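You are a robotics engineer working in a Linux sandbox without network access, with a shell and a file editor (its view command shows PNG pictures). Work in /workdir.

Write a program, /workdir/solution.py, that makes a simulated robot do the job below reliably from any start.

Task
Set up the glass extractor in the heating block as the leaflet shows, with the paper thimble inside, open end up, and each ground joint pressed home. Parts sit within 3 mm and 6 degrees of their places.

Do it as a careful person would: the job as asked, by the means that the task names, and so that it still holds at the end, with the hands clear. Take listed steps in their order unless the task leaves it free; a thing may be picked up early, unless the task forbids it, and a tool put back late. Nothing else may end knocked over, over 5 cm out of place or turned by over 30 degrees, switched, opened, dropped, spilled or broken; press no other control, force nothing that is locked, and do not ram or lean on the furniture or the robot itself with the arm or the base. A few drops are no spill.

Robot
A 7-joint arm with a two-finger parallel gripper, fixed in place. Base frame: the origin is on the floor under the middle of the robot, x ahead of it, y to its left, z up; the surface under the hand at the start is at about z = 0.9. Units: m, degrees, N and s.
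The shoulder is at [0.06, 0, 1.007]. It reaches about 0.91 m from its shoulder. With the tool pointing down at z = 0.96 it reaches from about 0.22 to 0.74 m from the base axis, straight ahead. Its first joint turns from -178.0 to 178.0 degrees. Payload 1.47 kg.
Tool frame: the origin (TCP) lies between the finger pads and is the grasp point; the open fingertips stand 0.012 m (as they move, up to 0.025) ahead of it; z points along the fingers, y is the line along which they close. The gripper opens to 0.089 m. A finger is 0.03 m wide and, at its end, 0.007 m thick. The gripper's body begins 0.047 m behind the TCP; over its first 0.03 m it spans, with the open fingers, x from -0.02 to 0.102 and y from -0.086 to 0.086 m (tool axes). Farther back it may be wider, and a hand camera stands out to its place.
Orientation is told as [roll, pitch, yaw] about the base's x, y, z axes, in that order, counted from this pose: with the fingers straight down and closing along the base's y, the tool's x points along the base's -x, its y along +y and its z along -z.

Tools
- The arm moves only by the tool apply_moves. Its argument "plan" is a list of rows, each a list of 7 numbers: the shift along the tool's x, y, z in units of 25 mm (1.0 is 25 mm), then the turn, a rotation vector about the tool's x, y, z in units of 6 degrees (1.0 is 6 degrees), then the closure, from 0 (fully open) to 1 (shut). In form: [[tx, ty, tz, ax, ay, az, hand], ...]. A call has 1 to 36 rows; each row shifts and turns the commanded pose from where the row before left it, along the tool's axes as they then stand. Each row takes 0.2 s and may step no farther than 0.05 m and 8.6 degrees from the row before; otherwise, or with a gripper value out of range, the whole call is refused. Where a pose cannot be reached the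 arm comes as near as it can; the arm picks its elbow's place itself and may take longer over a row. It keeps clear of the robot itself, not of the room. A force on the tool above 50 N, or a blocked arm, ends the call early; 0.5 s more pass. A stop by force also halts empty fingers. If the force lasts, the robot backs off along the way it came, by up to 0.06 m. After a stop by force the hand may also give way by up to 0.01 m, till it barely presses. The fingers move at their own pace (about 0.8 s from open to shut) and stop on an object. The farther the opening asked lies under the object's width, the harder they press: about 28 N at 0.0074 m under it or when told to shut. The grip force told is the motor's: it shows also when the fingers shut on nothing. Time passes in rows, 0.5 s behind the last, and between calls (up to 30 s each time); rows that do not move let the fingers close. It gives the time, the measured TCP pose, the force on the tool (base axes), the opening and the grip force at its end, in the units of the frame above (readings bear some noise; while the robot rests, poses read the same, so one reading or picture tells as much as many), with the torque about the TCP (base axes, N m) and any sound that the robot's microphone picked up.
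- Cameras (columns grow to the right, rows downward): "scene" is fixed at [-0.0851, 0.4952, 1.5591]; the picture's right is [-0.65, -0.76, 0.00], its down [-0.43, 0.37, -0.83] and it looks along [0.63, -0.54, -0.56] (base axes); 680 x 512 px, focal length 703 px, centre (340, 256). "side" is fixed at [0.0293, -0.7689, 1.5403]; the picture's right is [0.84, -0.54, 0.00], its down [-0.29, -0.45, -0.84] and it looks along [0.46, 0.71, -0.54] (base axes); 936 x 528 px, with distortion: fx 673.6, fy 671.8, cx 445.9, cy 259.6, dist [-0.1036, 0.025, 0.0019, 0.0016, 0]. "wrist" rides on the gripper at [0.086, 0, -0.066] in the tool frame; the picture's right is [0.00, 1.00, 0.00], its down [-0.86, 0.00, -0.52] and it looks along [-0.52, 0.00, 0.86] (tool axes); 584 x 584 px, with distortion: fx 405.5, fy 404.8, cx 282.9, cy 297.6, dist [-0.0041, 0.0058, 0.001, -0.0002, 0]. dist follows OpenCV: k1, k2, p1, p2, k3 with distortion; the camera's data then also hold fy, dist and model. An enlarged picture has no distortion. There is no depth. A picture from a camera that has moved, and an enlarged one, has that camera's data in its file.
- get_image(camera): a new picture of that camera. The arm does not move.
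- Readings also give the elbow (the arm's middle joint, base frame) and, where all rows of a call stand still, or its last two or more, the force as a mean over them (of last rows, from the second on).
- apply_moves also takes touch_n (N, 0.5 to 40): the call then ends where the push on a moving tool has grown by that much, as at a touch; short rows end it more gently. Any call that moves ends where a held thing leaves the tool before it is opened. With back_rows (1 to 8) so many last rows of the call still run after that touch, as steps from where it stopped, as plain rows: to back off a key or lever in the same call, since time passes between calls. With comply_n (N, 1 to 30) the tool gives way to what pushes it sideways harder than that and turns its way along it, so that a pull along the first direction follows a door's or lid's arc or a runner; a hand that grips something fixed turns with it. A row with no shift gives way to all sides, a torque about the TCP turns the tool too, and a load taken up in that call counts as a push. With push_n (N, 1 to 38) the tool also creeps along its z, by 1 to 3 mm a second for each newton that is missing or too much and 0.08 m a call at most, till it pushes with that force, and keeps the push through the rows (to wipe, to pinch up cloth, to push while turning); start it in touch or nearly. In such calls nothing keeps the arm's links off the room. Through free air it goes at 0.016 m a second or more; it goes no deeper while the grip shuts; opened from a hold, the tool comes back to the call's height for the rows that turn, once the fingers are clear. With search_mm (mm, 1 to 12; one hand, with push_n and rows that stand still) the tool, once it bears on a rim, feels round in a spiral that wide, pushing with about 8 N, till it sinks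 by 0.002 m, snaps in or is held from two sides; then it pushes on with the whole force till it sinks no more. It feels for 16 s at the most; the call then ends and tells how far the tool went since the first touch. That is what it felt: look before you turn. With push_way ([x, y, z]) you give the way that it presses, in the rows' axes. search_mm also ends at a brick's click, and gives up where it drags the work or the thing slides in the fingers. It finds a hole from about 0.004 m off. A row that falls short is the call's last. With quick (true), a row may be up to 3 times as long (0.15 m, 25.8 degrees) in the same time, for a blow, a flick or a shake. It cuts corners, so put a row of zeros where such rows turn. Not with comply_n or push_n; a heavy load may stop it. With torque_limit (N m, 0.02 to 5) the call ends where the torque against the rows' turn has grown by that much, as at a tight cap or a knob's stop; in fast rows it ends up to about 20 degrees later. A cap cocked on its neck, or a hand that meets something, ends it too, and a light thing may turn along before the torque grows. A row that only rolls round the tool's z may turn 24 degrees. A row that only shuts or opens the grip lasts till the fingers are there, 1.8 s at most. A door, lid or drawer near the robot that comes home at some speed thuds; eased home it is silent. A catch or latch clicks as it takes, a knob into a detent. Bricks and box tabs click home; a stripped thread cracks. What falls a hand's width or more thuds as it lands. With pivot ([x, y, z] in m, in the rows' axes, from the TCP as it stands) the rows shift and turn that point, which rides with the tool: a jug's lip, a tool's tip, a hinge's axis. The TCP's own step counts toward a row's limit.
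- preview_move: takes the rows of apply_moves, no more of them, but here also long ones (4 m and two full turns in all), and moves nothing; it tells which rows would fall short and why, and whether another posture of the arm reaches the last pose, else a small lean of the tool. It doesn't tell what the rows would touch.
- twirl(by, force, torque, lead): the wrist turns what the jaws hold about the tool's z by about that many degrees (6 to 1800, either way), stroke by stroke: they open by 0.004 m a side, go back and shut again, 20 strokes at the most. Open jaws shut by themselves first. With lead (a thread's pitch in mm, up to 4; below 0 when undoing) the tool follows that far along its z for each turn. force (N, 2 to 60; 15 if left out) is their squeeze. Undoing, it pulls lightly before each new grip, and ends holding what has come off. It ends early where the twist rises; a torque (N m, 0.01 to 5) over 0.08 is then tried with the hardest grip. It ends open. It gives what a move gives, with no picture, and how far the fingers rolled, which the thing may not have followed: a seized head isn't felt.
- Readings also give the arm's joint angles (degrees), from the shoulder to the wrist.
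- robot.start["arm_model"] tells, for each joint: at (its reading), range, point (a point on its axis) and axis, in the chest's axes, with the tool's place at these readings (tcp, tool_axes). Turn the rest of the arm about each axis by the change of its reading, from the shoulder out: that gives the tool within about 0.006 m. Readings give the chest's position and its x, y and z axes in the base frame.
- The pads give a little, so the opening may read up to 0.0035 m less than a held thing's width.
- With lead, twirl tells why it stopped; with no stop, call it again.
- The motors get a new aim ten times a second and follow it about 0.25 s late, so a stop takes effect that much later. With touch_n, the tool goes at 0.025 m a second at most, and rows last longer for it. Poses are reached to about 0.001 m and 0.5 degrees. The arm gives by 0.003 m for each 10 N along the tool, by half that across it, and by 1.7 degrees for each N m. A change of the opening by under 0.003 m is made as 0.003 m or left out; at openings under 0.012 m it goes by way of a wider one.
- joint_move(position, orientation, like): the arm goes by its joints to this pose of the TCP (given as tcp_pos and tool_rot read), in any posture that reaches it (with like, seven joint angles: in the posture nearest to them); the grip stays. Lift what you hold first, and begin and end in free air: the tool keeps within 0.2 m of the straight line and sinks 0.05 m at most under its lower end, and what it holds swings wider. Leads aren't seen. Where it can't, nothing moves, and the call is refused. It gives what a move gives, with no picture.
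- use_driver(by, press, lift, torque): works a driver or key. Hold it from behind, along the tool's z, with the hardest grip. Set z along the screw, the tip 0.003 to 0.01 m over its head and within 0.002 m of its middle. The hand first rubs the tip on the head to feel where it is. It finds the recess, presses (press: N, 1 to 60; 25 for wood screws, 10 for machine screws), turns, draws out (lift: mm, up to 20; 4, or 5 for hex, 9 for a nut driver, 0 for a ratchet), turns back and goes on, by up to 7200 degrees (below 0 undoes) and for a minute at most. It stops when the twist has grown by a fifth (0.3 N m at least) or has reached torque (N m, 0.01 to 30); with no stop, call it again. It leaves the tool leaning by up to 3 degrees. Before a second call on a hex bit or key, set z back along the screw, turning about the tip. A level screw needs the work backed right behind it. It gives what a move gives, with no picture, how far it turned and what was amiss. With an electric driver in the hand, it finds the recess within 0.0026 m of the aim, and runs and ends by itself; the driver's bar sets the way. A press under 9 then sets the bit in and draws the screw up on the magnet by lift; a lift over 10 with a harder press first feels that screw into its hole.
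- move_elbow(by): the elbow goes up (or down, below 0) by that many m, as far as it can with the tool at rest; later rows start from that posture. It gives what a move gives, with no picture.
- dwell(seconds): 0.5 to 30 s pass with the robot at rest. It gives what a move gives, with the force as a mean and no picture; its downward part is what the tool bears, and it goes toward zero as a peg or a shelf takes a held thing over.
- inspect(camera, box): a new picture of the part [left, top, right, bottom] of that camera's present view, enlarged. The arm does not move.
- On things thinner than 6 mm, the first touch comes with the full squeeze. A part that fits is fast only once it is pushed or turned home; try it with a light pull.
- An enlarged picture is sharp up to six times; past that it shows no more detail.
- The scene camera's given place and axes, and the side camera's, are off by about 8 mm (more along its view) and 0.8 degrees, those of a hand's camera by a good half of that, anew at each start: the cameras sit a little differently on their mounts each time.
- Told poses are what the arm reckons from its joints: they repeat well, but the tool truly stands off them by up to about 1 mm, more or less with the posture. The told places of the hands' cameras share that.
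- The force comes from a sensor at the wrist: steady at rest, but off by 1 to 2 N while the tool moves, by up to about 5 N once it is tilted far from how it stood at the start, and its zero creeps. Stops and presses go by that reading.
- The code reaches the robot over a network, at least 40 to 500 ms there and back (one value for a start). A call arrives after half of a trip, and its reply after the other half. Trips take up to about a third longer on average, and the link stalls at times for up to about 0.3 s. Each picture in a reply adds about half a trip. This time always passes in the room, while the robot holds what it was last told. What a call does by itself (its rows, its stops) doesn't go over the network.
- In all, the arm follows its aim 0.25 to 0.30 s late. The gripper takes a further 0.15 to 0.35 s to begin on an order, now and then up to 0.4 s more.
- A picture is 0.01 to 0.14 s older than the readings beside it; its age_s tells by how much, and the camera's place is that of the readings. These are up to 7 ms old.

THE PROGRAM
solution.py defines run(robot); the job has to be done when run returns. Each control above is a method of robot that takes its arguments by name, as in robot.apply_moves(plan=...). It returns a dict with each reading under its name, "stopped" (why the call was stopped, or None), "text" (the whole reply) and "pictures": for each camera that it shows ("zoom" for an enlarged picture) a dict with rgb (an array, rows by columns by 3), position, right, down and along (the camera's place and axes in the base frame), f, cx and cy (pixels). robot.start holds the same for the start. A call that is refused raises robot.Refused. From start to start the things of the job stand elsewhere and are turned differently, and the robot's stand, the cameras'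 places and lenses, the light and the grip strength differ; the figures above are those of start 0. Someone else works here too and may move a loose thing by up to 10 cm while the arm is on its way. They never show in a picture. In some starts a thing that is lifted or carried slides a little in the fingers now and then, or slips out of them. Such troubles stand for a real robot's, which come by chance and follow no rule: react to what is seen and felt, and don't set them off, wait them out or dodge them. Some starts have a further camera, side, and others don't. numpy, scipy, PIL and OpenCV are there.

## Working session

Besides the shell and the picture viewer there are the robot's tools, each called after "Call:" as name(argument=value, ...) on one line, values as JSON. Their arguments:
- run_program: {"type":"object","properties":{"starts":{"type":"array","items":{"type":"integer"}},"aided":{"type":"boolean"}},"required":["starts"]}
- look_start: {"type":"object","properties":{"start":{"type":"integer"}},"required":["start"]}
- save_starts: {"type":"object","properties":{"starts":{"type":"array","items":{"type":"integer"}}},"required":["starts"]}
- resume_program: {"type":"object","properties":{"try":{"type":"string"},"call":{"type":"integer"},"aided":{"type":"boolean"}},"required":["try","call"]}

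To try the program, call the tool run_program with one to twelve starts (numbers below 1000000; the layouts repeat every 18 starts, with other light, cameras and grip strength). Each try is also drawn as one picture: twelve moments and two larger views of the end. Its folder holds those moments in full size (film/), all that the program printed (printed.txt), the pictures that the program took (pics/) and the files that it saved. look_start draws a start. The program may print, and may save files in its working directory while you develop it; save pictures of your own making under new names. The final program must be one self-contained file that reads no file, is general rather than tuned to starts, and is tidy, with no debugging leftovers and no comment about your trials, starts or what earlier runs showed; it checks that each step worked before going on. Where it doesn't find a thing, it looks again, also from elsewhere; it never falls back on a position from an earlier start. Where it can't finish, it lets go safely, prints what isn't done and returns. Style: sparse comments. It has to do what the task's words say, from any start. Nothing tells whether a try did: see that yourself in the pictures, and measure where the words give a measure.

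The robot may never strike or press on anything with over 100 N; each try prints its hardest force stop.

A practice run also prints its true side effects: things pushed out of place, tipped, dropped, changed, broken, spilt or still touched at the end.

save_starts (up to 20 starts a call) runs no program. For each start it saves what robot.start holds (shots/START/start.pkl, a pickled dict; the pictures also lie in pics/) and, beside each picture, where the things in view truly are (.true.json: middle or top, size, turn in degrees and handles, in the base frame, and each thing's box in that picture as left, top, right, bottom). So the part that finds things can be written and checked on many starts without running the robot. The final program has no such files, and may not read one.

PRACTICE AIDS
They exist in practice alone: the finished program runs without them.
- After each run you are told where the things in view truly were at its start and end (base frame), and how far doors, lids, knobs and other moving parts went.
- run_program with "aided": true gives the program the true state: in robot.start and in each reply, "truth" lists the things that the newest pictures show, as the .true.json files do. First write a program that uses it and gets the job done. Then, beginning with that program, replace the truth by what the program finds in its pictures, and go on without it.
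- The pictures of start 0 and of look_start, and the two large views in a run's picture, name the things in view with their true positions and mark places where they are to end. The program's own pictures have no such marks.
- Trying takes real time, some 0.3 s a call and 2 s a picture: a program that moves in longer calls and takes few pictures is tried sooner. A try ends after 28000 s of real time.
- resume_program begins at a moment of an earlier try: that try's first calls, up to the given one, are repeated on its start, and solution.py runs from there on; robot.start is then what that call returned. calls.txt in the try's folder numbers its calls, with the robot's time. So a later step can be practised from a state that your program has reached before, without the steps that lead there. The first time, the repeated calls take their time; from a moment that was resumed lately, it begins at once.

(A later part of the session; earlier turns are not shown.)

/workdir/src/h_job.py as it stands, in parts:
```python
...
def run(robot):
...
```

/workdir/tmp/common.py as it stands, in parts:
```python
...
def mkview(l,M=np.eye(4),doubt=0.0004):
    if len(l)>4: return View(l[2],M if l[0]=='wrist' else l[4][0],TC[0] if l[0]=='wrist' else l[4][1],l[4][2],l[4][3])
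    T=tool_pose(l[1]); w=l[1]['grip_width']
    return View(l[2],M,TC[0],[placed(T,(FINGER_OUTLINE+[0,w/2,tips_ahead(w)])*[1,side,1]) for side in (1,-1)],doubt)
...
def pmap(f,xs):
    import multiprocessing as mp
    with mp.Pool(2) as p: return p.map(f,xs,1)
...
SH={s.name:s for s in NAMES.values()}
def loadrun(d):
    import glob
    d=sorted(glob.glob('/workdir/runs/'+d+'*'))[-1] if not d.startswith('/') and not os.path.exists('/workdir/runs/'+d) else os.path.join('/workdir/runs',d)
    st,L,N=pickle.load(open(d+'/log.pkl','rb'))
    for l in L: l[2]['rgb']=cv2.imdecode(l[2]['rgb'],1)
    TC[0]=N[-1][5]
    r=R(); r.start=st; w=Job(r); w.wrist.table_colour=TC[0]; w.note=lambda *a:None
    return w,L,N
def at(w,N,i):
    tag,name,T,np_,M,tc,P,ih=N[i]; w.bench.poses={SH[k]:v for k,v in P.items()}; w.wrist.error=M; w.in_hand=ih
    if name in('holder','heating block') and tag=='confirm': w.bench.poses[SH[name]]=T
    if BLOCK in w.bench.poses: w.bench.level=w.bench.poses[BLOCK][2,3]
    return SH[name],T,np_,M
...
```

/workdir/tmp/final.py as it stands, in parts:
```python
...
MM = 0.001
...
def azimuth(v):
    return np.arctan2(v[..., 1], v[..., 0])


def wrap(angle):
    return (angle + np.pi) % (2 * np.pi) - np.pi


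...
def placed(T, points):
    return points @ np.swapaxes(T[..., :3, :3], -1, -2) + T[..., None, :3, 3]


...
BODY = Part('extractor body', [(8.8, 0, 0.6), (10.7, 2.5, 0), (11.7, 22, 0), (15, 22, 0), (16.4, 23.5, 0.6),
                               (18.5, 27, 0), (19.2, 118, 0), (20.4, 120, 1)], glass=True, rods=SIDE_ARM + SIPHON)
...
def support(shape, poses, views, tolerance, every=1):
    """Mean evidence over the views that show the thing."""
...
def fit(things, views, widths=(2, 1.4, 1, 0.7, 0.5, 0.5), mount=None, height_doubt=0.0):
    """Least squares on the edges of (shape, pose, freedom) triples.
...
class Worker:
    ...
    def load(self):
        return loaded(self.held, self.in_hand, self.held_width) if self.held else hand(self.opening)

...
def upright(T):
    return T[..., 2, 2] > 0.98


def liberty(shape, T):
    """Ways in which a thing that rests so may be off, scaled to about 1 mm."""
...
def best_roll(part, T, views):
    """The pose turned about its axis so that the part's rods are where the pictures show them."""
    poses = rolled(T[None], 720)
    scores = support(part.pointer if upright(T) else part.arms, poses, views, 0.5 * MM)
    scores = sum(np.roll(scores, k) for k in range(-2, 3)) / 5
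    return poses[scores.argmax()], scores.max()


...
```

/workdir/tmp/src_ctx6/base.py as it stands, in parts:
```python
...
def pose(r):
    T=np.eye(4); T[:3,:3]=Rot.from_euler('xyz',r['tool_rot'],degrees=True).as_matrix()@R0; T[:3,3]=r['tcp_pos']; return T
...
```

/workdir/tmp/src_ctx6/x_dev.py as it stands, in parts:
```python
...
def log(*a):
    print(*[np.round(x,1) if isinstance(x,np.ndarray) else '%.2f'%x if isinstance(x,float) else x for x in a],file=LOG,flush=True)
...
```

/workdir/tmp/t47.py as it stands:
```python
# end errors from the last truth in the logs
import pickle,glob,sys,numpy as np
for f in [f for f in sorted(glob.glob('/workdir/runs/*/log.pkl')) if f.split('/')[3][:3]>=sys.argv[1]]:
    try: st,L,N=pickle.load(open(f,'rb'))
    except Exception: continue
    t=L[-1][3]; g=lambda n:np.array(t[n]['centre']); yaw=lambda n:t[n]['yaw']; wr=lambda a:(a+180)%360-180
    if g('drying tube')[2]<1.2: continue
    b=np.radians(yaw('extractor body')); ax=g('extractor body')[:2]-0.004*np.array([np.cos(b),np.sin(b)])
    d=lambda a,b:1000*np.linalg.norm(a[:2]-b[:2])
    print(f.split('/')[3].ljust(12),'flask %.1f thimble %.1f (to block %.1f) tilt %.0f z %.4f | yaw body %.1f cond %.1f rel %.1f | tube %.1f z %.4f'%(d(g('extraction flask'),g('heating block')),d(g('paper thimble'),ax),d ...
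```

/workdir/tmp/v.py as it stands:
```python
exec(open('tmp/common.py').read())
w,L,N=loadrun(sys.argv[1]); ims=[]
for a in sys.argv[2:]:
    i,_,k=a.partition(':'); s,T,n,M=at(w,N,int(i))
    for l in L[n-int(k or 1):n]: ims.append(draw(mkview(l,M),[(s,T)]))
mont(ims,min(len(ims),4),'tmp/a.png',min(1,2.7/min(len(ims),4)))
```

Call:
run_program(starts=[44,45,46,47,48,49,50,51], aided=true)

```text
start 44: the program ran to its end; ended at 616 s after 346 calls; force stops 0; side effects: none; picture: runs/033_start44/film.png
truly, at the start (base frame, m): heating block middle [0.509, 0.129, 0.923], turned 94.0 degrees; extraction flask middle [0.462, 0.275, 0.942], turned 127.0 degrees; paper thimble middle [0.54, 0.317, 0.93], turned -2.0 degrees; extractor body middle [0.447, -0.086, 0.918], turned -13.0 degrees; coil condenser middle [0.634, -0.176, 0.915], turned -172.0 degrees; drying tube middle [0.566, -0.225, 0.948], turned -85.0 degrees; glassware holder middle [0.559, -0.146, 0.918], turned -85.0 degrees
truly, at the end (base frame, m): heating block middle [0.509, 0.129, 0.923], turned 94.0 degrees; extraction flask middle [0.509, 0.129, 0.956], turned 112.0 degrees; paper thimble middle [0.51, 0.129, 1.041], turned -30.0 degrees; extractor body middle [0.509, 0.133, 1.037], turned 94.0 degrees; coil condenser middle [0.497, 0.129, 1.135], turned 94.0 degrees; drying tube middle [0.509, 0.129, 1.207], turned -40.0 degrees
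truly, parts that move: jet pump knob turns from 0 (shut) to 180 (open) degrees: 0 at the start, 0 to 0 on the way, 0 at the end
The extractor is set up.

start 45: the program ran to its end; ended at 629 s after 362 calls; force stops 0; side effects: none; picture: runs/033_start45/film.png
truly, at the start (base frame, m): heating block middle [0.586, 0.079, 0.923], turned -107.0 degrees; extraction flask middle [0.457, 0.034, 0.942], turned -4.0 degrees; paper thimble middle [0.61, 0.362, 0.93], turned -116.0 degrees; extractor body middle [0.707, -0.287, 0.918], turned -65.0 degrees; coil condenser middle [0.473, 0.123, 0.915], turned -89.0 degrees; drying tube middle [0.63, -0.217, 0.948], turned -89.0 degrees
truly, at the end (base frame, m): heating block middle [0.586, 0.079, 0.923], turned -107.0 degrees; extraction flask middle [0.585, 0.078, 0.956], turned -3.0 degrees; paper thimble middle [0.584, 0.08, 1.041], turned -141.0 degrees; extractor body middle [0.584, 0.075, 1.037], turned -106.0 degrees; coil condenser middle [0.597, 0.075, 1.135], turned -106.0 degrees; drying tube middle [0.585, 0.078, 1.207], turned -59.0 degrees
truly, parts that move: jet pump knob turns from 0 (shut) to 180 (open) degrees: 0 at the start, 0 to 0 on the way, 0 at the end
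The extractor is set up.

start 46: the program ran to its end; ended at 1008 s after 630 calls; force stops 0; side effects: none; picture: runs/033_start46/film.png
truly, at the start (base frame, m): heating block middle [0.544, 0.027, 0.923], turned -13.0 degrees; extraction flask middle [0.575, 0.197, 0.942], turned -39.0 degrees; paper thimble middle [0.473, 0.182, 0.93], turned -30.0 degrees; extractor body middle [0.383, -0.148, 0.917], turned -13.0 degrees; coil condenser middle [0.485, -0.346, 0.918], turned 69.0 degrees; drying tube middle [0.428, -0.283, 0.948], turned -99.0 degrees
truly, at the end (base frame, m): heating block middle [0.544, 0.027, 0.923], turned -13.0 degrees; extraction flask middle [0.544, 0.027, 0.956], turned -52.0 degrees; paper thimble middle [0.543, 0.027, 1.041], turned -43.0 degrees; extractor body middle [0.547, 0.026, 1.037], turned -15.0 degrees; coil condenser middle [0.547, 0.039, 1.135], turned -14.0 degrees; drying tube middle [0.544, 0.027, 1.207], turned -54.0 degrees
The extractor is set up.

start 47: the program ran to its end; ended at 599 s after 378 calls; force stops 0; side effects: none; picture: runs/033_start47/film.png
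truly, at the start (base frame, m): heating block middle [0.47, 0.011, 0.923], turned -107.0 degrees; extraction flask middle [0.597, 0.24, 0.942], turned 119.0 degrees; paper thimble middle [0.582, -0.051, 0.93], turned -88.0 degrees; extractor body middle [0.481, 0.213, 0.918], turned 118.0 degrees; coil condenser middle [0.617, 0.03, 0.915], turned -61.0 degrees; drying tube middle [0.542, -0.31, 0.948], turned -97.0 degrees; glassware holder middle [0.552, -0.23, 0.918], turned -97.0 degrees
truly, at the end (base frame, m): heating block middle [0.47, 0.011, 0.923], turned -107.0 degrees; extraction flask middle [0.47, 0.011, 0.956], turned 95.0 degrees; paper thimble middle [0.47, 0.013, 1.041], turned -82.0 degrees; extractor body middle [0.469, 0.008, 1.037], turned -107.0 degrees; coil condenser middle [0.482, 0.008, 1.135], turned -106.0 degrees; drying tube middle [0.47, 0.011, 1.207], turned -62.0 degrees
The extractor is set up.

start 48: the program ran to its end; ended at 556 s after 355 calls; force stops 0; side effects: none; picture: runs/033_start48/film.png
truly, at the start (base frame, m): heating block middle [0.538, 0.044, 0.923], turned -129.0 degrees; extraction flask middle [0.612, 0.22, 0.942], turned -130.0 degrees; paper thimble middle [0.489, 0.353, 0.93], turned -126.0 degrees; extractor body middle [0.594, -0.3, 0.918], turned 139.0 degrees; coil condenser middle [0.46, -0.175, 0.915], turned 40.0 degrees; drying tube middle [0.514, -0.32, 0.948], turned -105.0 degrees; glassware holder middle [0.534, -0.243, 0.918], turned -105.0 degrees
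truly, at the end (base frame, m): heating block middle [0.538, 0.044, 0.923], turned -129.0 degrees; extraction flask middle [0.538, 0.045, 0.956], turned -144.0 degrees; paper thimble middle [0.538, 0.045, 1.041], turned -168.0 degrees; extractor body middle [0.536, 0.042, 1.037], turned -129.0 degrees; coil condenser middle [0.548, 0.037, 1.135], turned -128.0 degrees; drying tube middle [0.538, 0.045, 1.207], turned -60.0 degrees
truly, parts that move: jet pump knob turns from 0 (shut) to 180 (open) degrees: 0 at the start, 0 to 0 on the way, 0 at the end
The extractor is set up.

start 49: the program ran to its end; ended at 648 s after 360 calls; force stops 0; side effects: none; picture: runs/033_start49/film.png
truly, at the start (base frame, m): heating block middle [0.472, 0.169, 0.923], turned 10.0 degrees; extraction flask middle [0.574, 0.31, 0.942], turned 86.0 degrees; paper thimble middle [0.491, 0.298, 0.93], turned 27.0 degrees; extractor body middle [0.572, -0.28, 0.918], turned 61.0 degrees; coil condenser middle [0.541, 0.015, 0.915], turned -143.0 degrees; drying tube middle [0.552, -0.195, 0.948], turned -69.0 degrees; glassware holder middle [0.524, -0.121, 0.918], turned -69.0 degrees
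truly, at the end (base frame, m): heating block middle [0.472, 0.169, 0.923], turned 10.0 degrees; extraction flask middle [0.473, 0.169, 0.956], turned 72.0 degrees; paper thimble middle [0.473, 0.169, 1.041], turned 3.0 degrees; extractor body middle [0.476, 0.169, 1.037], turned 10.0 degrees; coil condenser middle [0.471, 0.181, 1.135], turned 9.0 degrees; drying tube middle [0.473, 0.169, 1.207], turned -24.0 degrees
truly, parts that move: jet pump knob turns from 0 (shut) to 180 (open) degrees: 0 at the start, 0 to 0 on the way, 0 at the end
The extractor is set up.

start 50: the program ran to its end; ended at 742 s after 463 calls; force stops 0; side effects: none; picture: runs/033_start50/film.png
truly, at the start (base frame, m): heating block middle [0.447, 0.195, 0.923], turned -146.0 degrees; extraction flask middle [0.634, 0.401, 0.942], turned 114.0 degrees; paper thimble middle [0.572, 0.032, 0.93], turned -74.0 degrees; extractor body middle [0.385, -0.16, 0.918], turned 4.0 degrees; coil condenser middle [0.374, -0.04, 0.92], turned 17.0 degrees; drying tube middle [0.455, -0.162, 0.948], turned -89.0 degrees; glassware holder middle [0.454, -0.082, 0.918], turned -89.0 degrees; leaflet middle [0.737, 0.0, 1.033], turned -81.0 degrees
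truly, at the end (base frame, m): heating block middle [0.447, 0.195, 0.923], turned -146.0 degrees; extraction flask middle [0.446, 0.195, 0.956], turned 99.0 degrees; paper thimble middle [0.446, 0.195, 1.041], turned -43.0 degrees; extractor body middle [0.443, 0.193, 1.037], turned -146.0 degrees; coil condenser middle [0.453, 0.184, 1.135], turned -146.0 degrees; drying tube middle [0.446, 0.195, 1.207], turned -39.0 degrees
Setback: the condenser slipped out of the fingers.
The extractor is set up.

start 51: the program ran to its end; ended at 1500 s after 842 calls; force stops 0; side effects: none; picture: runs/033_start51/film.png
truly, at the start (base frame, m): heating block middle [0.515, 0.009, 0.923], turned 72.0 degrees; extraction flask middle [0.534, 0.189, 0.942], turned 147.0 degrees; paper thimble middle [0.663, 0.21, 0.93], turned -98.0 degrees; extractor body middle [0.672, -0.136, 0.918], turned -142.0 degrees; coil condenser middle [0.699, -0.015, 0.919], turned 147.0 degrees; drying tube middle [0.603, -0.346, 0.948], turned -91.0 degrees; glassware holder middle [0.604, -0.266, 0.918], turned -91.0 degrees
truly, at the end (base frame, m): heating block middle [0.515, 0.009, 0.923], turned 72.0 degrees; extraction flask middle [0.515, 0.009, 0.956], turned 115.0 degrees; paper thimble middle [0.515, 0.009, 1.041], turned -108.0 degrees; extractor body middle [0.516, 0.013, 1.037], turned 71.0 degrees; coil condenser middle [0.503, 0.013, 1.135], turned 71.0 degrees; drying tube middle [0.515, 0.009, 1.207], turned -62.0 degrees
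Setback: the extractor body is nowhere to be seen.
The extractor is set up.
```

```bash
cd /workdir; python3 sm.py 033 110 | head -90; python3 tmp/t47.py 033 | tail -12
```

```text
== 033_start44 18 block block e[0.3 0.6 -0.2] dyaw 176.4 [6.5 0.4 0.1 -0.4] [0. 27.8 30.6 117.5] | 22 confirm body e[0. 1.4 -
== 033_start45 18 block block e[-0.6 -0.8 -0.3] dyaw -22.6 [6.4 0.4] [0.3 28.3] | 23 mv body a75^ s117 w41 c2.5 | 42 mv cond 
== 033_start46 12 confirm tube e[0.1 0. 0.5] 0.64 | 13 cand 137 [3.7 2.8 2.7 2.6 1.1 0.8] | 14 confirm tube e[-49.4 136.1 -22
== 033_start47  #47 jm like off 31 [26. -1. 0. 108. 5. 74. -96.] [-5.2, -1.5, 30.4, 107.8, 6.2, 73.8, -96.4] None |  #49 jm l
== 033_start48 18 block block e[-0.4 1.4 -0.4] dyaw 159.5 [5.7 -0. -0.3] [0.7 29.6 135.8] | 23 mv body a75^ s117 w41 c2.6 | 4
== 033_start49 18 block block e[0.4 -0.1 0.] dyaw -45.7 [6.4 1. 0.6 0.5] [0.5 27.1 30.6 30.9] | 23 mv body a90^ s112 w41 c2.8
== 033_start50 9 confirm body e[-6.2 -0.8 -3.2] dyaw -177.0 tilt 88.1/89 1.10 | 13 align block e[-0.3 -0. -0.3] dyaw 0.5 scen
== 033_start51 9 confirm body e[-0. -0.5 -0.4] dyaw -0.6 tilt 88.9/89 0.84 | 10 cand 6 [4.9 4. 3.6 3.5 3.4 3.3] | 11 confirm 
033_start44  flask 0.0 thimble 0.7 (to block 1.0) tilt 0 z 1.0410 | yaw body 0.0 cond 0.0 rel 0.0 | tube 0.0 z 1.2070
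033_start45  flask 1.4 thimble 1.6 (to block 2.2) tilt 0 z 1.0410 | yaw body 1.0 cond 1.0 rel 0.0 | tube 1.4 z 1.2070
033_start46  flask 0.0 thimble 0.1 (to block 1.0) tilt 0 z 1.0410 | yaw body -2.0 cond -1.0 rel 1.0 | tube 0.0 z 1.2070
033_start47  flask 0.0 thimble 1.2 (to block 2.0) tilt 0 z 1.0410 | yaw body 0.0 cond 1.0 rel 1.0 | tube 0.0 z 1.2070
033_start48  flask 1.0 thimble 0.5 (to block 1.0) tilt 0 z 1.0410 | yaw body 0.0 cond 1.0 rel 1.0 | tube 1.0 z 1.2070
033_start49  flask 1.0 thimble 1.2 (to block 1.0) tilt 0 z 1.0410 | yaw body 0.0 cond -1.0 rel -1.0 | tube 1.0 z 1.2070
033_start50  flask 1.0 thimble 0.4 (to block 1.0) tilt 0 z 1.0410 | yaw body 0.0 cond 0.0 rel 0.0 | tube 1.0 z 1.2070
033_start51  flask 0.0 thimble 0.4 (to block 0.0) tilt 0 z 1.0410 | yaw body -1.0 cond -1.0 rel 0.0 | tube 0.0 z 1.2070
```

```bash
cd /workdir; for s in 46 51; do echo == $s; grep -E "confirm|candidate|trouble|move" runs/033_start$s/log.txt | awk '{print}' | cut -c1-105 | head -62; done
```

```text
== 46
8 t65 p22 confirm holder e[ 0.3 -0.3  0. ] dyaw -0.4 tilt 0.0/0 2.15
9 t73 p24 confirm body e[ 0.5 -0.6  0.6] dyaw -0.5 tilt 88.2/89 1.10
10 t82 p26 confirm condenser e[ 0.2 -0.3  0.1] dyaw -15.0 tilt 89.4/90 1.29
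11 t93 p28 confirm thimble e[ 0.6 -0.1  0. ] tilt 0.0/0 1.98
12 t103 p30 confirm tube e[0.1 0.  0.5] tilt 0.0/0 0.64
13 t116 p46 candidate tube e[-55.4 137.  -33.4] tilt 64.7/0 0.37 [3.7 2.8 2.7 2.6 1.1 0.8]
14 t138 p48 confirm tube e[-49.4 136.1 -22.3] tilt 122.6/0 0.02
15 t148 p50 confirm tube e[149.3 470.6 -39.2] tilt 88.3/0 0.05
16 t155 p52 confirm tube e[148.3 485.4 -37.8] tilt 91.4/0 -0.09
17 t165 p54 confirm tube e[-43.6 125.9 -16.3] tilt 64.7/0 -0.02
18 t175 p56 confirm tube e[ 0.1 -0.1  0.5] tilt 0.0/0 0.69
19 t192 p76 candidate tube e[-49.3 153.4 -40.6] tilt 95.3/0 0.38 [3.8 3.3 3.2 2.1 0.8 0.5]
20 t218 p78 confirm tube e[-40.1 140.3 -25.6] tilt 108.0/0 0.07
21 t225 p80 confirm tube e[-79.7 124.8 -38.3] tilt 97.5/0 -0.00
22 t234 p82 confirm tube e[150.  471.7 -38.7] tilt 91.5/0 -0.02
23 t245 p84 confirm tube e[ 0.2 -0.2  0.5] tilt 0.0/0 0.94
24 t261 p100 candidate tube e[-53.1  85.6 -35.5] tilt 87.2/0 0.43 [4.3 3.4 3.  2.8 2.4 1. ]
25 t280 p102 confirm tube e[-33.1 104.6  -2.6] tilt 90.2/0 0.06
26 t286 p104 confirm tube e[-63.2 126.9 -38.2] tilt 95.4/0 -0.04
27 t300 p106 confirm tube e[147.1 478.7 -33.9] tilt 90.1/0 0.02
28 t309 p108 confirm tube e[-43.1 137.3 -33.8] tilt 109.8/0 -0.08
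29 t320 p110 confirm tube e[ 0.  -0.1  0.5] tilt 0.0/0 0.81
32 t342 p118 confirm flask e[-0.1  0.1  0.5] tilt 0.0/0 2.27
33 t342 p118 move flask  a0v s90 w31 c1.3 to [0.545 0.027 0.914]
38 t381 p127 confirm flask e[0.8 0.1 0.5] tilt 0.0/0 2.13
39 t386 p129 confirm body e[-0.9 -0.4 -1.7] dyaw -1.4 tilt 89.3/89 0.98
40 t400 p145 candidate body e[-0.8 -0.2 -1.3] dyaw -0.2 tilt 90.3/89 0.39 [3.9 2.8 2.2]
41 t440 p147 confirm body e[ 0.6 -0.4  1.1] dyaw -0.3 tilt 88.5/89 1.02
42 t440 p147 move body  a75^ s117 w41 c6.8 tight to [ 0.455 -0.12   0.914]
47 t489 p158 confirm body e[1.  0.3 0. ] dyaw 0.3 tilt 0.0/0 2.34
48 t489 p158 move body  a0v s120 w41 c1.3 to [0.544 0.027 0.977]
52 t540 p166 confirm body e[1.1 0.3 0. ] dyaw 0.1 tilt 0.0/0 2.17
53 t550 p168 confirm thimble e[ 0.6 -0.1  0. ] tilt 0.0/0 1.86
54 t550 p168 move thimble  a0v s72 w27 c3.1 to [0.544 0.027 1.056]
59 t585 p176 confirm thimble e[ 0.3 -0.   0. ] tilt 0.0/0 1.63
60 t594 p178 confirm condenser e[-0.1 -0.4 -1.5] dyaw -4.8 tilt 89.3/90 1.27
61 t594 p178 move condenser  a75^ s64 w38 c5.2 to [ 0.441 -0.204  0.914]
66 t640 p189 confirm condenser e[ 0.4 -0.2  0.5] dyaw 0.5 tilt 0.0/0 1.58
67 t640 p189 move condenser  a15v s131 w22 c2.1 to [0.544 0.027 1.075]
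71 t692 p197 confirm condenser e[ 0.7 -0.2 -1.5] dyaw 0.7 tilt 0.0/0 1.90
72 t692 p197 move condenser  a15^ s131 w22 c1.7 to [0.544 0.027 1.075]
74 t734 p202 confirm condenser e[ 0.2 -0.1 -0.5] dyaw 0.0 tilt 0.0/0 1.91
75 t755 p206 confirm body e[0.7 0.3 0. ] dyaw -0.6 tilt 0.0/0 1.01
76 t764 p208 confirm tube e[ 0.2 -0.   0.5] tilt 0.0/0 0.95
77 t785 p224 candidate tube e[274.6 135.6 -15.8] tilt 41.7/0 0.10 [1.  0.9 0.9 0.8 0.8 0. ]
78 t817 p244 candidate tube e[-0.6 -0.4  0.5] tilt 0.0/0 0.17 [1.7 1.1 1.1 1.  0.8 0.1]
79 t847 p246 confirm tube e[-0.3 -0.   0.5] tilt 0.0/0 0.75
80 t866 p248 confirm tube e[-350.9  589.9  -40.1] tilt 92.9/0 -0.19
81 t872 p250 confirm tube e[-372.5  554.5  -37. ] tilt 89.4/0 -0.25
82 t878 p252 confirm tube e[-393.6  567.9  -37.3] tilt 81.1/0 -0.24
83 t894 p268 candidate tube e[0.1 0.3 0.5] tilt 0.0/0 0.18 [1.8 1.  1.  0.9 0.9 0.3]
84 t919 p270 confirm tube e[-0.2 -0.1  0.5] tilt 0.0/0 0.77
85 t935 p272 confirm tube e[-309.3  699.1  -37.1] tilt 90.8/0 -0.20
86 t935 p272 move tube  a15^ s55 w26 c1.7 to [0.544 0.027 1.179]
90 t983 p278 confirm tube e[ 0.  -0.7 -0.5] tilt 0.0/0 1.63
91 t998 p282 confirm condenser e[ 0.1 -0.2 -0.5] dyaw 0.1 tilt 0.0/0 1.83
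== 51
8 t67 p22 confirm holder e[1.  0.2 0. ] dyaw -0.3 tilt 0.0/0 1.89
9 t75 p24 confirm body e[-0.  -0.5 -0.4] dyaw -0.6 tilt 88.9/89 0.84
10 t92 p40 candidate body e[5.5 4.8 0.2] dyaw -177.5 tilt 87.6/89 0.49 [4.9 4.  3.6 3.5 3.4 3.3]
11 t124 p42 confirm body e[ 0.1 -0.5 -0.3] dyaw -0.3 tilt 88.9/89 0.48
12 t132 p44 confirm body e[-104.9 -480.1   29.9] dyaw 104.4 tilt 157.3/89 0.26
13 t139 p46 confirm body e[81.9 77.4 42. ] dyaw 108.7 tilt 0.0/89 0.58
14 t148 p48 confirm body e[-78.  623.5   1.4] dyaw 49.9 tilt 86.3/89 0.07
15 t160 p50 confirm body e[-160.7 -465.3   -0.7] dyaw -134.8 tilt 94.8/89 0.17
16 t174 p52 confirm body e[-1.047e+02  5.486e+02 -3.000e-01] dyaw -128.9 tilt 84.0/89 -0.06
17 t194 p72 candidate body e[0.5 0.4 3.8] dyaw 1.7 tilt 88.6/89 0.50 [5.  4.2 3.5 3.4]
18 t230 p74 confirm body e[-0.2 -0.6 -0.2] dyaw -0.3 tilt 89.1/89 0.40
19 t239 p76 confirm body e[ 61.9 536.   -4.8] dyaw 136.3 tilt 92.5/89 -0.05
20 t247 p78 confirm body e[-505.7  504.5    4.4] dyaw 100.7 tilt 93.9/89 -0.04
21 t256 p80 confirm body e[-161.4  736.3   -1.2] dyaw -145.7 tilt 95.2/89 0.29
22 t272 p96 candidate body e[ 6.8  3.7 -0.8] dyaw -179.9 tilt 90.2/89 0.52 [5.2 4.1 4.  3.7 3.6]
23 t304 p98 confirm body e[-0.4 -0.5 -0. ] dyaw -0.7 tilt 88.7/89 0.39
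24 t310 p100 confirm body e[93.3 69.  77.6] dyaw 145.4 tilt 154.4/89 -0.16
25 t316 p102 confirm body e[-160.9  334.4    5.6] dyaw -118.2 tilt 94.9/89 -0.60
26 t325 p104 confirm body e[-326.8  554.7    5.4] dyaw -143.9 tilt 90.5/89 0.01
27 t335 p106 confirm body e[-506.3  382.6    3. ] dyaw -49.3 tilt 91.9/89 -0.07
28 t348 p108 confirm condenser e[ 0.6 -0.4  0.1] dyaw -2.3 tilt 90.1/90 2.21
29 t357 p110 confirm thimble e[1.  0.2 0. ] tilt 0.0/0 1.86
30 t366 p112 confirm tube e[-0.2  0.2  0.5] tilt 0.0/0 2.18
33 t386 p120 confirm flask e[ 0.8 -0.3  0.5] tilt 0.0/0 2.33
34 t386 p120 move flask  a0v s90 w31 c1.3 to [0.516 0.009 0.914]
39 t428 p129 confirm flask e[ 0.2 -0.2  0.5] tilt 0.0/0 2.20
40 t434 p131 confirm body e[-0.1 -0.6 -0.1] dyaw -0.1 tilt 89.3/89 0.32
41 t448 p147 candidate body e[ 4.3  4.2 -2. ] dyaw -170.3 tilt 87.6/89 0.42 [4.2 2.1]
42 t486 p149 confirm body e[-0.1 -0.6 -0.3] dyaw -0.5 tilt 88.8/89 0.32
43 t493 p151 confirm body e[-0.  -0.7 -0.9] dyaw -0.3 tilt 89.4/89 0.68
44 t500 p153 confirm body e[-0.1 -0.6 -0.7] dyaw -0.3 tilt 89.5/89 0.45
45 t520 p173 candidate body e[-0.4 -0.6 -0.2] dyaw -0.0 tilt 88.7/89 0.44 [4.4 3.6 3.2 3.2 2.9]
46 t560 p175 confirm body e[-0.1 -0.3 -0.5] dyaw -0.5 tilt 89.0/89 0.35
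47 t569 p177 confirm body e[-495.8  503.1    5.1] dyaw 54.6 tilt 88.8/89 -0.15
48 t585 p179 confirm body e[-611.9 -368.4    5.5] dyaw 88.0 tilt 91.0/89 -0.16
49 t598 p181 confirm body e[-328.7  719.     5.4] dyaw -159.0 tilt 95.7/89 -0.04
50 t606 p183 confirm body e[-161.1  736.1   -1.8] dyaw -145.0 tilt 94.9/89 0.30
51 t623 p199 candidate body e[ 2.   1.3 -1.6] dyaw 0.8 tilt 90.0/89 0.47 [4.7 3.6 3.1]
52 t663 p201 confirm body e[-0.3 -0.5 -0.8] dyaw -0.7 tilt 88.8/89 0.32
53 t674 p203 confirm body e[-508.4  424.5    6.6] dyaw -89.3 tilt 93.7/89 0.00
54 t683 p205 confirm body e[-567.3  419.8    5.6] dyaw -71.7 tilt 94.3/89 -0.08
55 t683 p205 trouble block  the extractor body is nowhere to be seen
56 t696 p207 confirm block e[0.6 0.4 0. ] dyaw -0.5 tilt 0.0/0 1.98
57 t722 p213 confirm holder e[ 0.7 -0.2  0. ] dyaw -0.3 tilt 0.0/0 1.84
58 t728 p215 confirm flask e[ 0.3 -0.3  0.5] tilt 0.0/0 2.20
59 t738 p217 confirm thimble e[1.  0.1 0. ] tilt 0.0/0 1.81
60 t749 p219 confirm condenser e[ 0.7 -0.4  0.1] dyaw 8.2 tilt 89.5/90 1.91
61 t758 p221 confirm tube e[-0.1  0.1  0.5] tilt 0.0/0 2.20
62 t766 p223 confirm body e[ 0.2 -0.6 -0.4] dyaw -0.6 tilt 88.8/89 0.77
63 t782 p239 candidate body e[5.8 4.7 4.6] dyaw 179.1 tilt 87.3/89 0.44 [4.4 2.9 2.1]
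64 t819 p241 confirm body e[-0.  -0.3 -1. ] dyaw -0.7 tilt 88.0/89 0.51
65 t833 p243 confirm body e[  9.7 100.5  -1.5] dyaw 115.0 tilt 91.9/89 -0.90
66 t839 p245 confirm body e[-0.1 -0.6 -0. ] dyaw 0.1 tilt 89.5/89 0.45
67 t860 p265 candidate body e[-1.1 -0.8  0.8] dyaw -0.1 tilt 88.7/89 0.44 [4.4 3.5 3.2 2.9]
68 t902 p267 confirm body e[-0.2 -0.5 -0.3] dyaw -0.5 tilt 89.0/89 0.35
69 t911 p269 confirm body e[-496.   503.8    4.9] dyaw 68.0 tilt 88.8/89 -0.17
70 t919 p271 confirm body e[-160.8  735.3   -1.1] dyaw -145.7 tilt 94.6/89 0.30
71 t928 p273 confirm body e[-533.1  502.4    4. ] dyaw 49.7 tilt 90.7/89 -0.11
72 t944 p289 candidate body e[-0.   0.3 -0.3] dyaw -2.5 tilt 88.8/89 0.53 [5.3 3.4 3.2]
73 t982 p291 confirm body e[ 0.   0.  -1.9] dyaw -0.4 tilt 88.2/89 0.40
74 t994 p293 confirm body e[-509.7  424.1    6.5] dyaw -97.9 tilt 93.8/89 0.01
75 t1002 p295 confirm body e[-568.5  419.9    4.8] dyaw -66.6 tilt 94.0/89 -0.11
```

```bash
cd /workdir; python3 tmp/v.py 033_start51 9:2 11:2 23:2 40:2 43:2 62:2; cp tmp/a.png tmp/b.png; python3 tmp/v.py 033_start46 12:2 18:2 76:2 79:2
```

```text
(no output)
```

View /workdir/tmp/b.png

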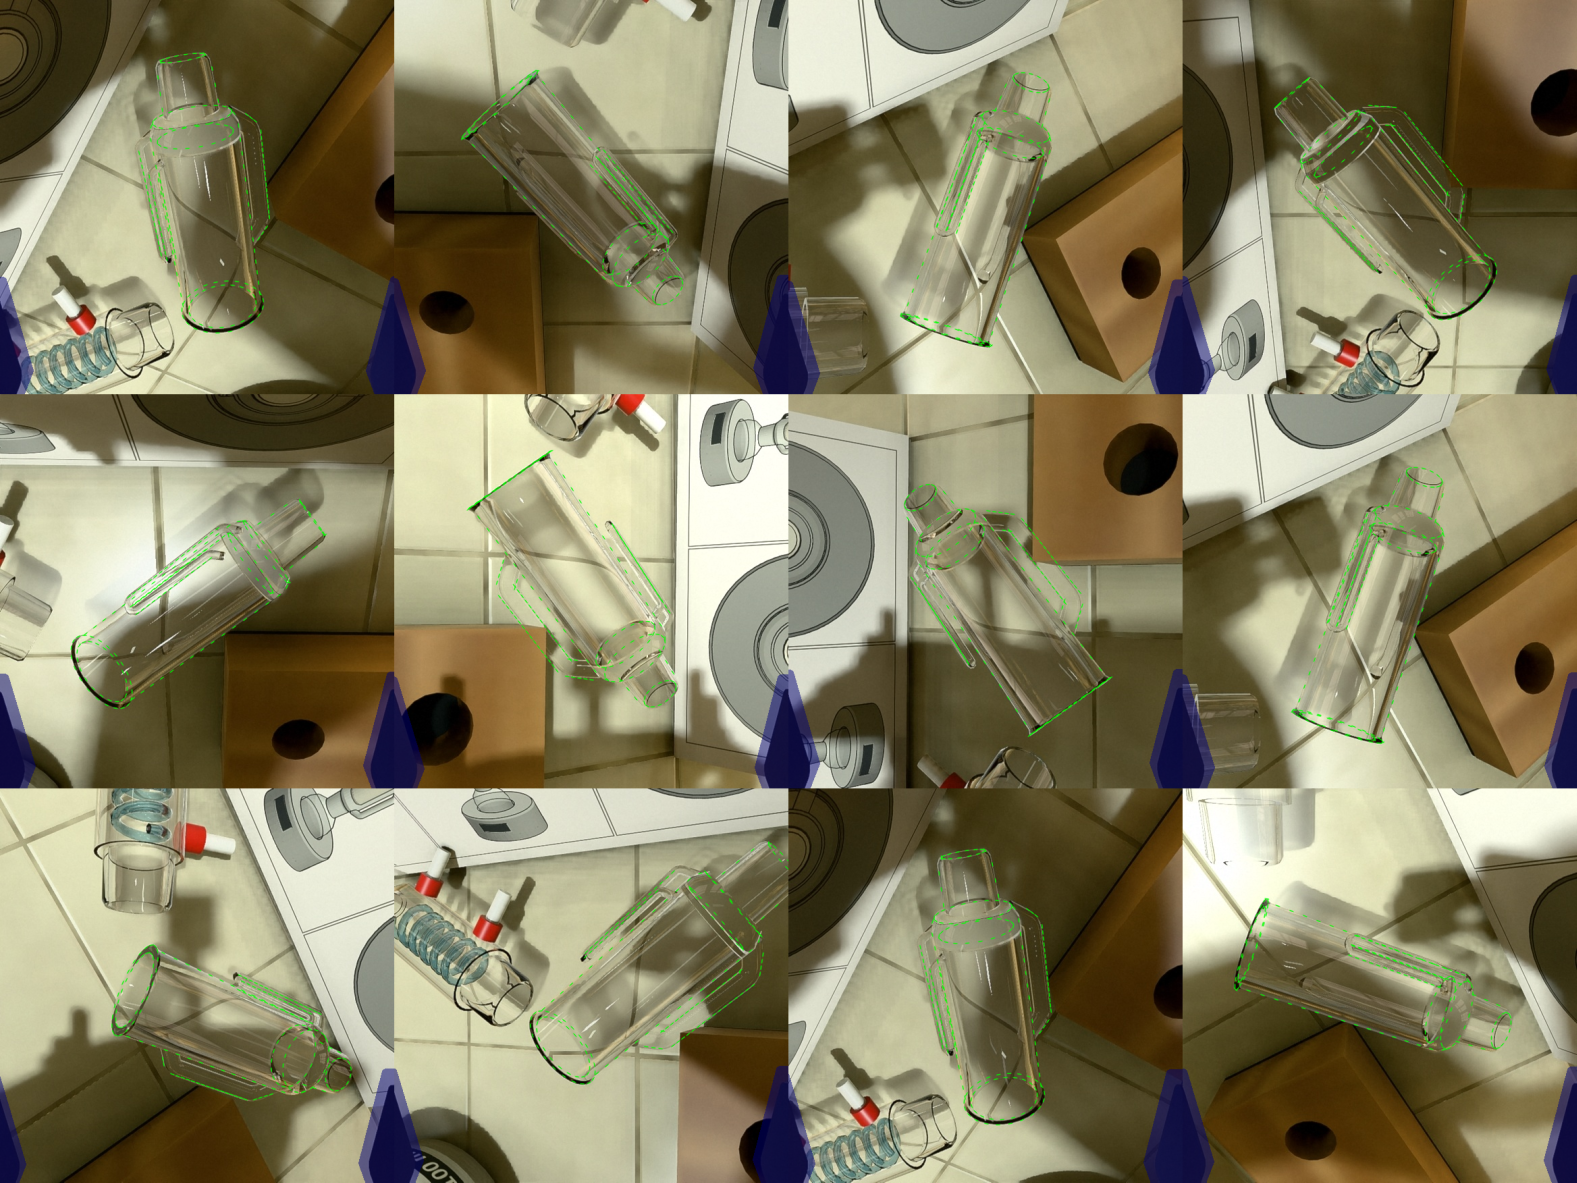

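View /workdir/tmp/a.png

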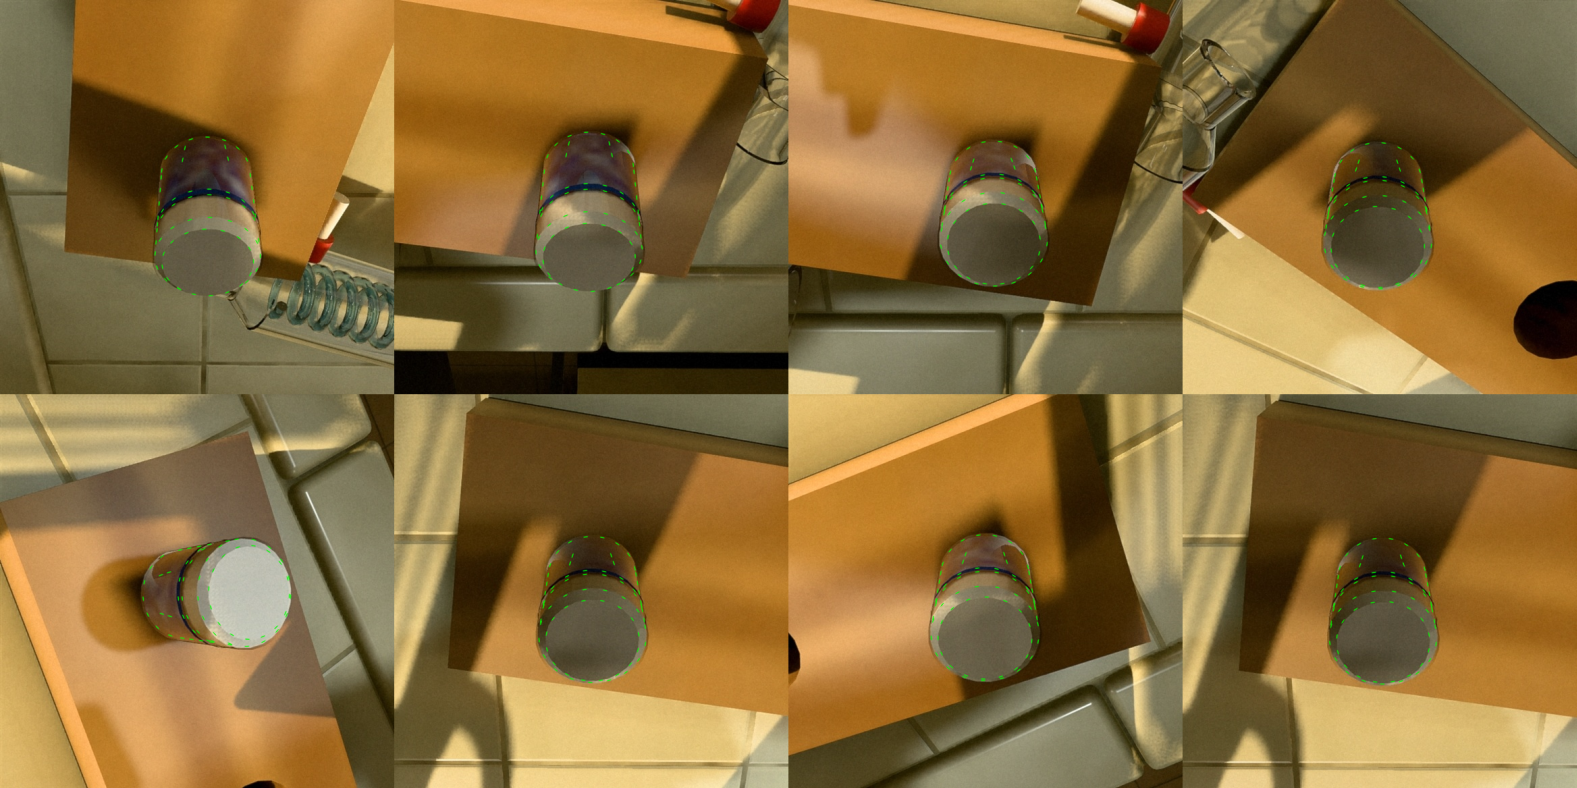

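```bash
cd /workdir; cat > tmp/t88.py <<'EOF'
# score and rods of logged body sightings
exec(open('tmp/common.py').read())
import glob
def one(run):
    w,L,N=loadrun(os.path.dirname(run)); out=[]
    for i,x in enumerate(N):
        s=SH[x[1]]
        if s is not BODY or x[0]!='confirm' or upright(x[2]): continue
        _,T,n,M=at(w,N,i); P=[l for l in L[N[i-1][3]:n] if l[0]=='wrist'][-2:]
        if len(P)<2 or 'extractor body' not in P[-1][3]: continue
        t=P[-1][3]['extractor body']; c=placed(T,np.array([[0.004,0,0.06]]))[0]; e=np.linalg.norm(c-t['centre'])
        V=[mkview(l,M) for l in P]
        (pose,),(score,),al,_=fit([(s,T,3*liberty(s,T))],V,(0.7,0.5,0.5)); pose,rods=best_roll(s,pose,al)
        bare=copy.copy(s); bare.spots=[]; e_only=copy.copy(bare); e_only.walls=bare.walls[:0]
        rings=support(e_only,pose[None],al,0.5*MM)[0]
        out.append((e*1000,abs(np.degrees(wrap(azimuth(T[:3,0])-np.radians(t['yaw'])))),score,rods,support(bare,pose[None],al,0.5*MM)[0],rings,run.split('/')[3],i))
    return out
A=sum(pmap(one,sorted(glob.glob('/workdir/runs/02[3-9]*/log.pkl')+glob.glob('/workdir/runs/03*/log.pkl'))),[])
pickle.dump(A,open('tmp/t88.pkl','wb'))
D=np.array([a[:6] for a in A]); 
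for name,m in(('true',D[:,0]<4),('near',(D[:,0]>=4)&(D[:,0]<25)),('false',D[:,0]>=25)):
    print(name,m.sum()); print(np.percentile(D[m,2:],[0,5,25,50,90,100],axis=0).T)
for a in sorted([a for a in A if a[0]>=4],key=lambda a:-a[2])[:22]: print(np.array(a[:6]),*a[6:])
EOF
timeout 560 python3 tmp/t88.py
```

```text
true 154
[[ 0.21  0.3   0.39  0.43  0.53  0.68]
 [ 0.11  0.15  0.4   0.48  0.57  0.62]
 [ 0.08  0.28  0.34  0.38  0.45  0.5 ]
 [-0.03  0.06  0.13  0.22  0.31  0.37]]
near 1
[[0.38 0.38 0.38 0.38 0.38 0.38]
 [0.39 0.39 0.39 0.39 0.39 0.39]
 [0.36 0.36 0.36 0.36 0.36 0.36]
 [0.15 0.15 0.15 0.15 0.15 0.15]]
false 68
[[-0.02  0.01  0.07  0.12  0.27  0.5 ]
 [-0.31 -0.1  -0.04  0.01  0.14  0.24]
 [-0.14 -0.04 -0.01  0.03  0.12  0.28]
 [-0.23 -0.12  0.    0.07  0.12  0.27]]
[165.9   17.28   0.5   -0.11   0.28   0.01] 025_start21 9
[166.03  18.85   0.4    0.13   0.22  -0.05] 025_start21 11
[  7.03 176.96   0.38   0.39   0.36   0.15] 033_start50 9
[84.46 52.3   0.35 -0.07  0.2  -0.03] 030_start7 12
[165.17  19.83   0.33  -0.08   0.13  -0.11] 030_start21 9
[171.96 165.84   0.31  -0.21   0.12  -0.12] 025_start21 12
[371.17 118.21   0.28  -0.2    0.07   0.11] 033_start51 25
[285.76  31.17   0.28   0.07   0.16   0.21] 032_start13 12
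[182.56  22.67   0.27  -0.03   0.1   -0.18] 029_start21 11
[182.38  17.62   0.27  -0.01   0.09  -0.19] 029_start21 9
[548.25  67.49   0.24   0.11   0.05   0.11] 030_start7 11
[547.77  67.22   0.23   0.11   0.04   0.1 ] 029_start7 11
[548.24  66.8    0.23   0.11   0.03   0.1 ] 030_start7 9
[278.26  19.48   0.22   0.24   0.1    0.13] 032_start13 9
[274.7   20.6    0.21   0.2    0.11   0.11] 026_start31 9
[548.65  42.28   0.21   0.12   0.02   0.07] 029_start7 9
[274.44  20.7    0.21   0.21   0.11   0.12] 029_start31 9
[139.57 145.41   0.21  -0.06   0.16   0.07] 033_start51 24
[752.72 145.66   0.21   0.11   0.     0.09] 033_start51 70
[753.57 145.01   0.2    0.1   -0.     0.08] 033_start51 50
[753.75 145.74   0.2    0.1    0.     0.1 ] 033_start51 21
[274.16  19.5    0.2    0.21   0.11   0.12] 029_start31 11
```

```bash
cd /workdir; python3 - <<'EOF'
import pickle,numpy as np
np.set_printoptions(precision=2,suppress=True,linewidth=170)
A=pickle.load(open('tmp/t88.pkl','rb')); D=np.array([a[:6] for a in A]); t=D[:,0]<4; f=D[:,0]>=25
s,r,b=D[:,2],D[:,3],D[:,4]
for name,v in(('old',np.minimum(s,.7*r)),('s+.4r',s+.4*r),('s+r',s+r),('b',b),('b+.4r',b+.4*r),('b+.7r',b+.7*r),('b+r',b+r)):
    print(name,'true',np.sort(v[t])[[0,1,2,3,4,6,8,12,20,77]],'false',np.sort(v[f])[::-1][:7])
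for a in sorted([a for a in A if a[0]<4],key=lambda a:a[4]+.4*a[3])[:8]: print(np.array(a[:6]),*a[6:])
EOF
grep -E "body" runs/033_start50/log.txt | head -8 | cut -c1-120
```

```text
old true [0.08 0.08 0.08 0.09 0.09 0.09 0.11 0.17 0.23 0.33] false [0.17 0.15 0.15 0.14 0.11 0.11 0.1 ]
s+.4r true [0.35 0.39 0.4  0.4  0.42 0.42 0.43 0.46 0.48 0.62] false [0.45 0.45 0.32 0.32 0.31 0.29 0.29]
s+r true [0.52 0.53 0.53 0.53 0.54 0.54 0.56 0.6  0.65 0.9 ] false [0.53 0.46 0.42 0.41 0.41 0.39 0.35]
b true [0.08 0.25 0.26 0.26 0.26 0.28 0.28 0.29 0.3  0.38] false [0.28 0.22 0.2  0.16 0.16 0.13 0.12]
b+.4r true [0.22 0.38 0.39 0.4  0.4  0.4  0.41 0.41 0.45 0.57] false [0.27 0.23 0.19 0.19 0.19 0.19 0.19]
b+.7r true [0.32 0.43 0.44 0.44 0.44 0.45 0.47 0.51 0.53 0.7 ] false [0.31 0.27 0.26 0.25 0.25 0.21 0.2 ]
b+r true [0.42 0.47 0.48 0.48 0.48 0.49 0.51 0.59 0.61 0.85] false [0.35 0.34 0.32 0.32 0.31 0.23 0.19]
[  1.   179.29   0.21   0.35   0.08  -0.03] 024_start6 12
[0.61 0.26 0.36 0.16 0.31 0.1 ] 033_start51 11
[1.05 0.73 0.36 0.18 0.32 0.1 ] 033_start51 64
[3.7  3.44 0.32 0.35 0.25 0.08] 026_start30 24
[1.11 0.7  0.26 0.33 0.26 0.06] 026_start28 16
[0.92 2.13 0.26 0.33 0.26 0.06] 026_start28 24
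[0.61 0.48 0.41 0.12 0.36 0.19] 033_start51 68
[0.65 0.52 0.41 0.12 0.36 0.19] 033_start51 46
6 t14 p16 survey body e[ 0.5 -1.3 -0.7] dyaw 0.8 tilt 87.5/89 0.51
9 t78 p24 confirm body e[-6.2 -0.8 -3.2] dyaw -177.0 tilt 88.1/89 1.10
22 t181 p49 confirm body e[ 0.1 -0.3 -0.2] dyaw -0.1 tilt 89.2/89 1.06
23 t181 p49 move body  a60^ s129 w41 c4.9 to [0.453 0.004 0.914]
24 t190 p50 hover body e[ 0.1 -0.3 -0.2] dyaw -0.1 tilt 89.2/89 0.61
25 t198 p53 held body e[ 0.4 -0.1 -0.6] dyaw -0.2 tilt 89.0/89 0.62 0.62 [-0.3 -0.2 -0.2] [-1.  -0.2 -0.5] [-0.1  0.1  0
26 t207 p56 held body e[-0.7  0.2 -0.5] dyaw -3.2 tilt 0.6/0 0.70 0.69 [-0.3  0.9 -0.3] [-1.   0.9 -0.2] [0.4 0.1 0. ]
27 t213 p56 lower body  -0.21 [0. 0. 0.]
```

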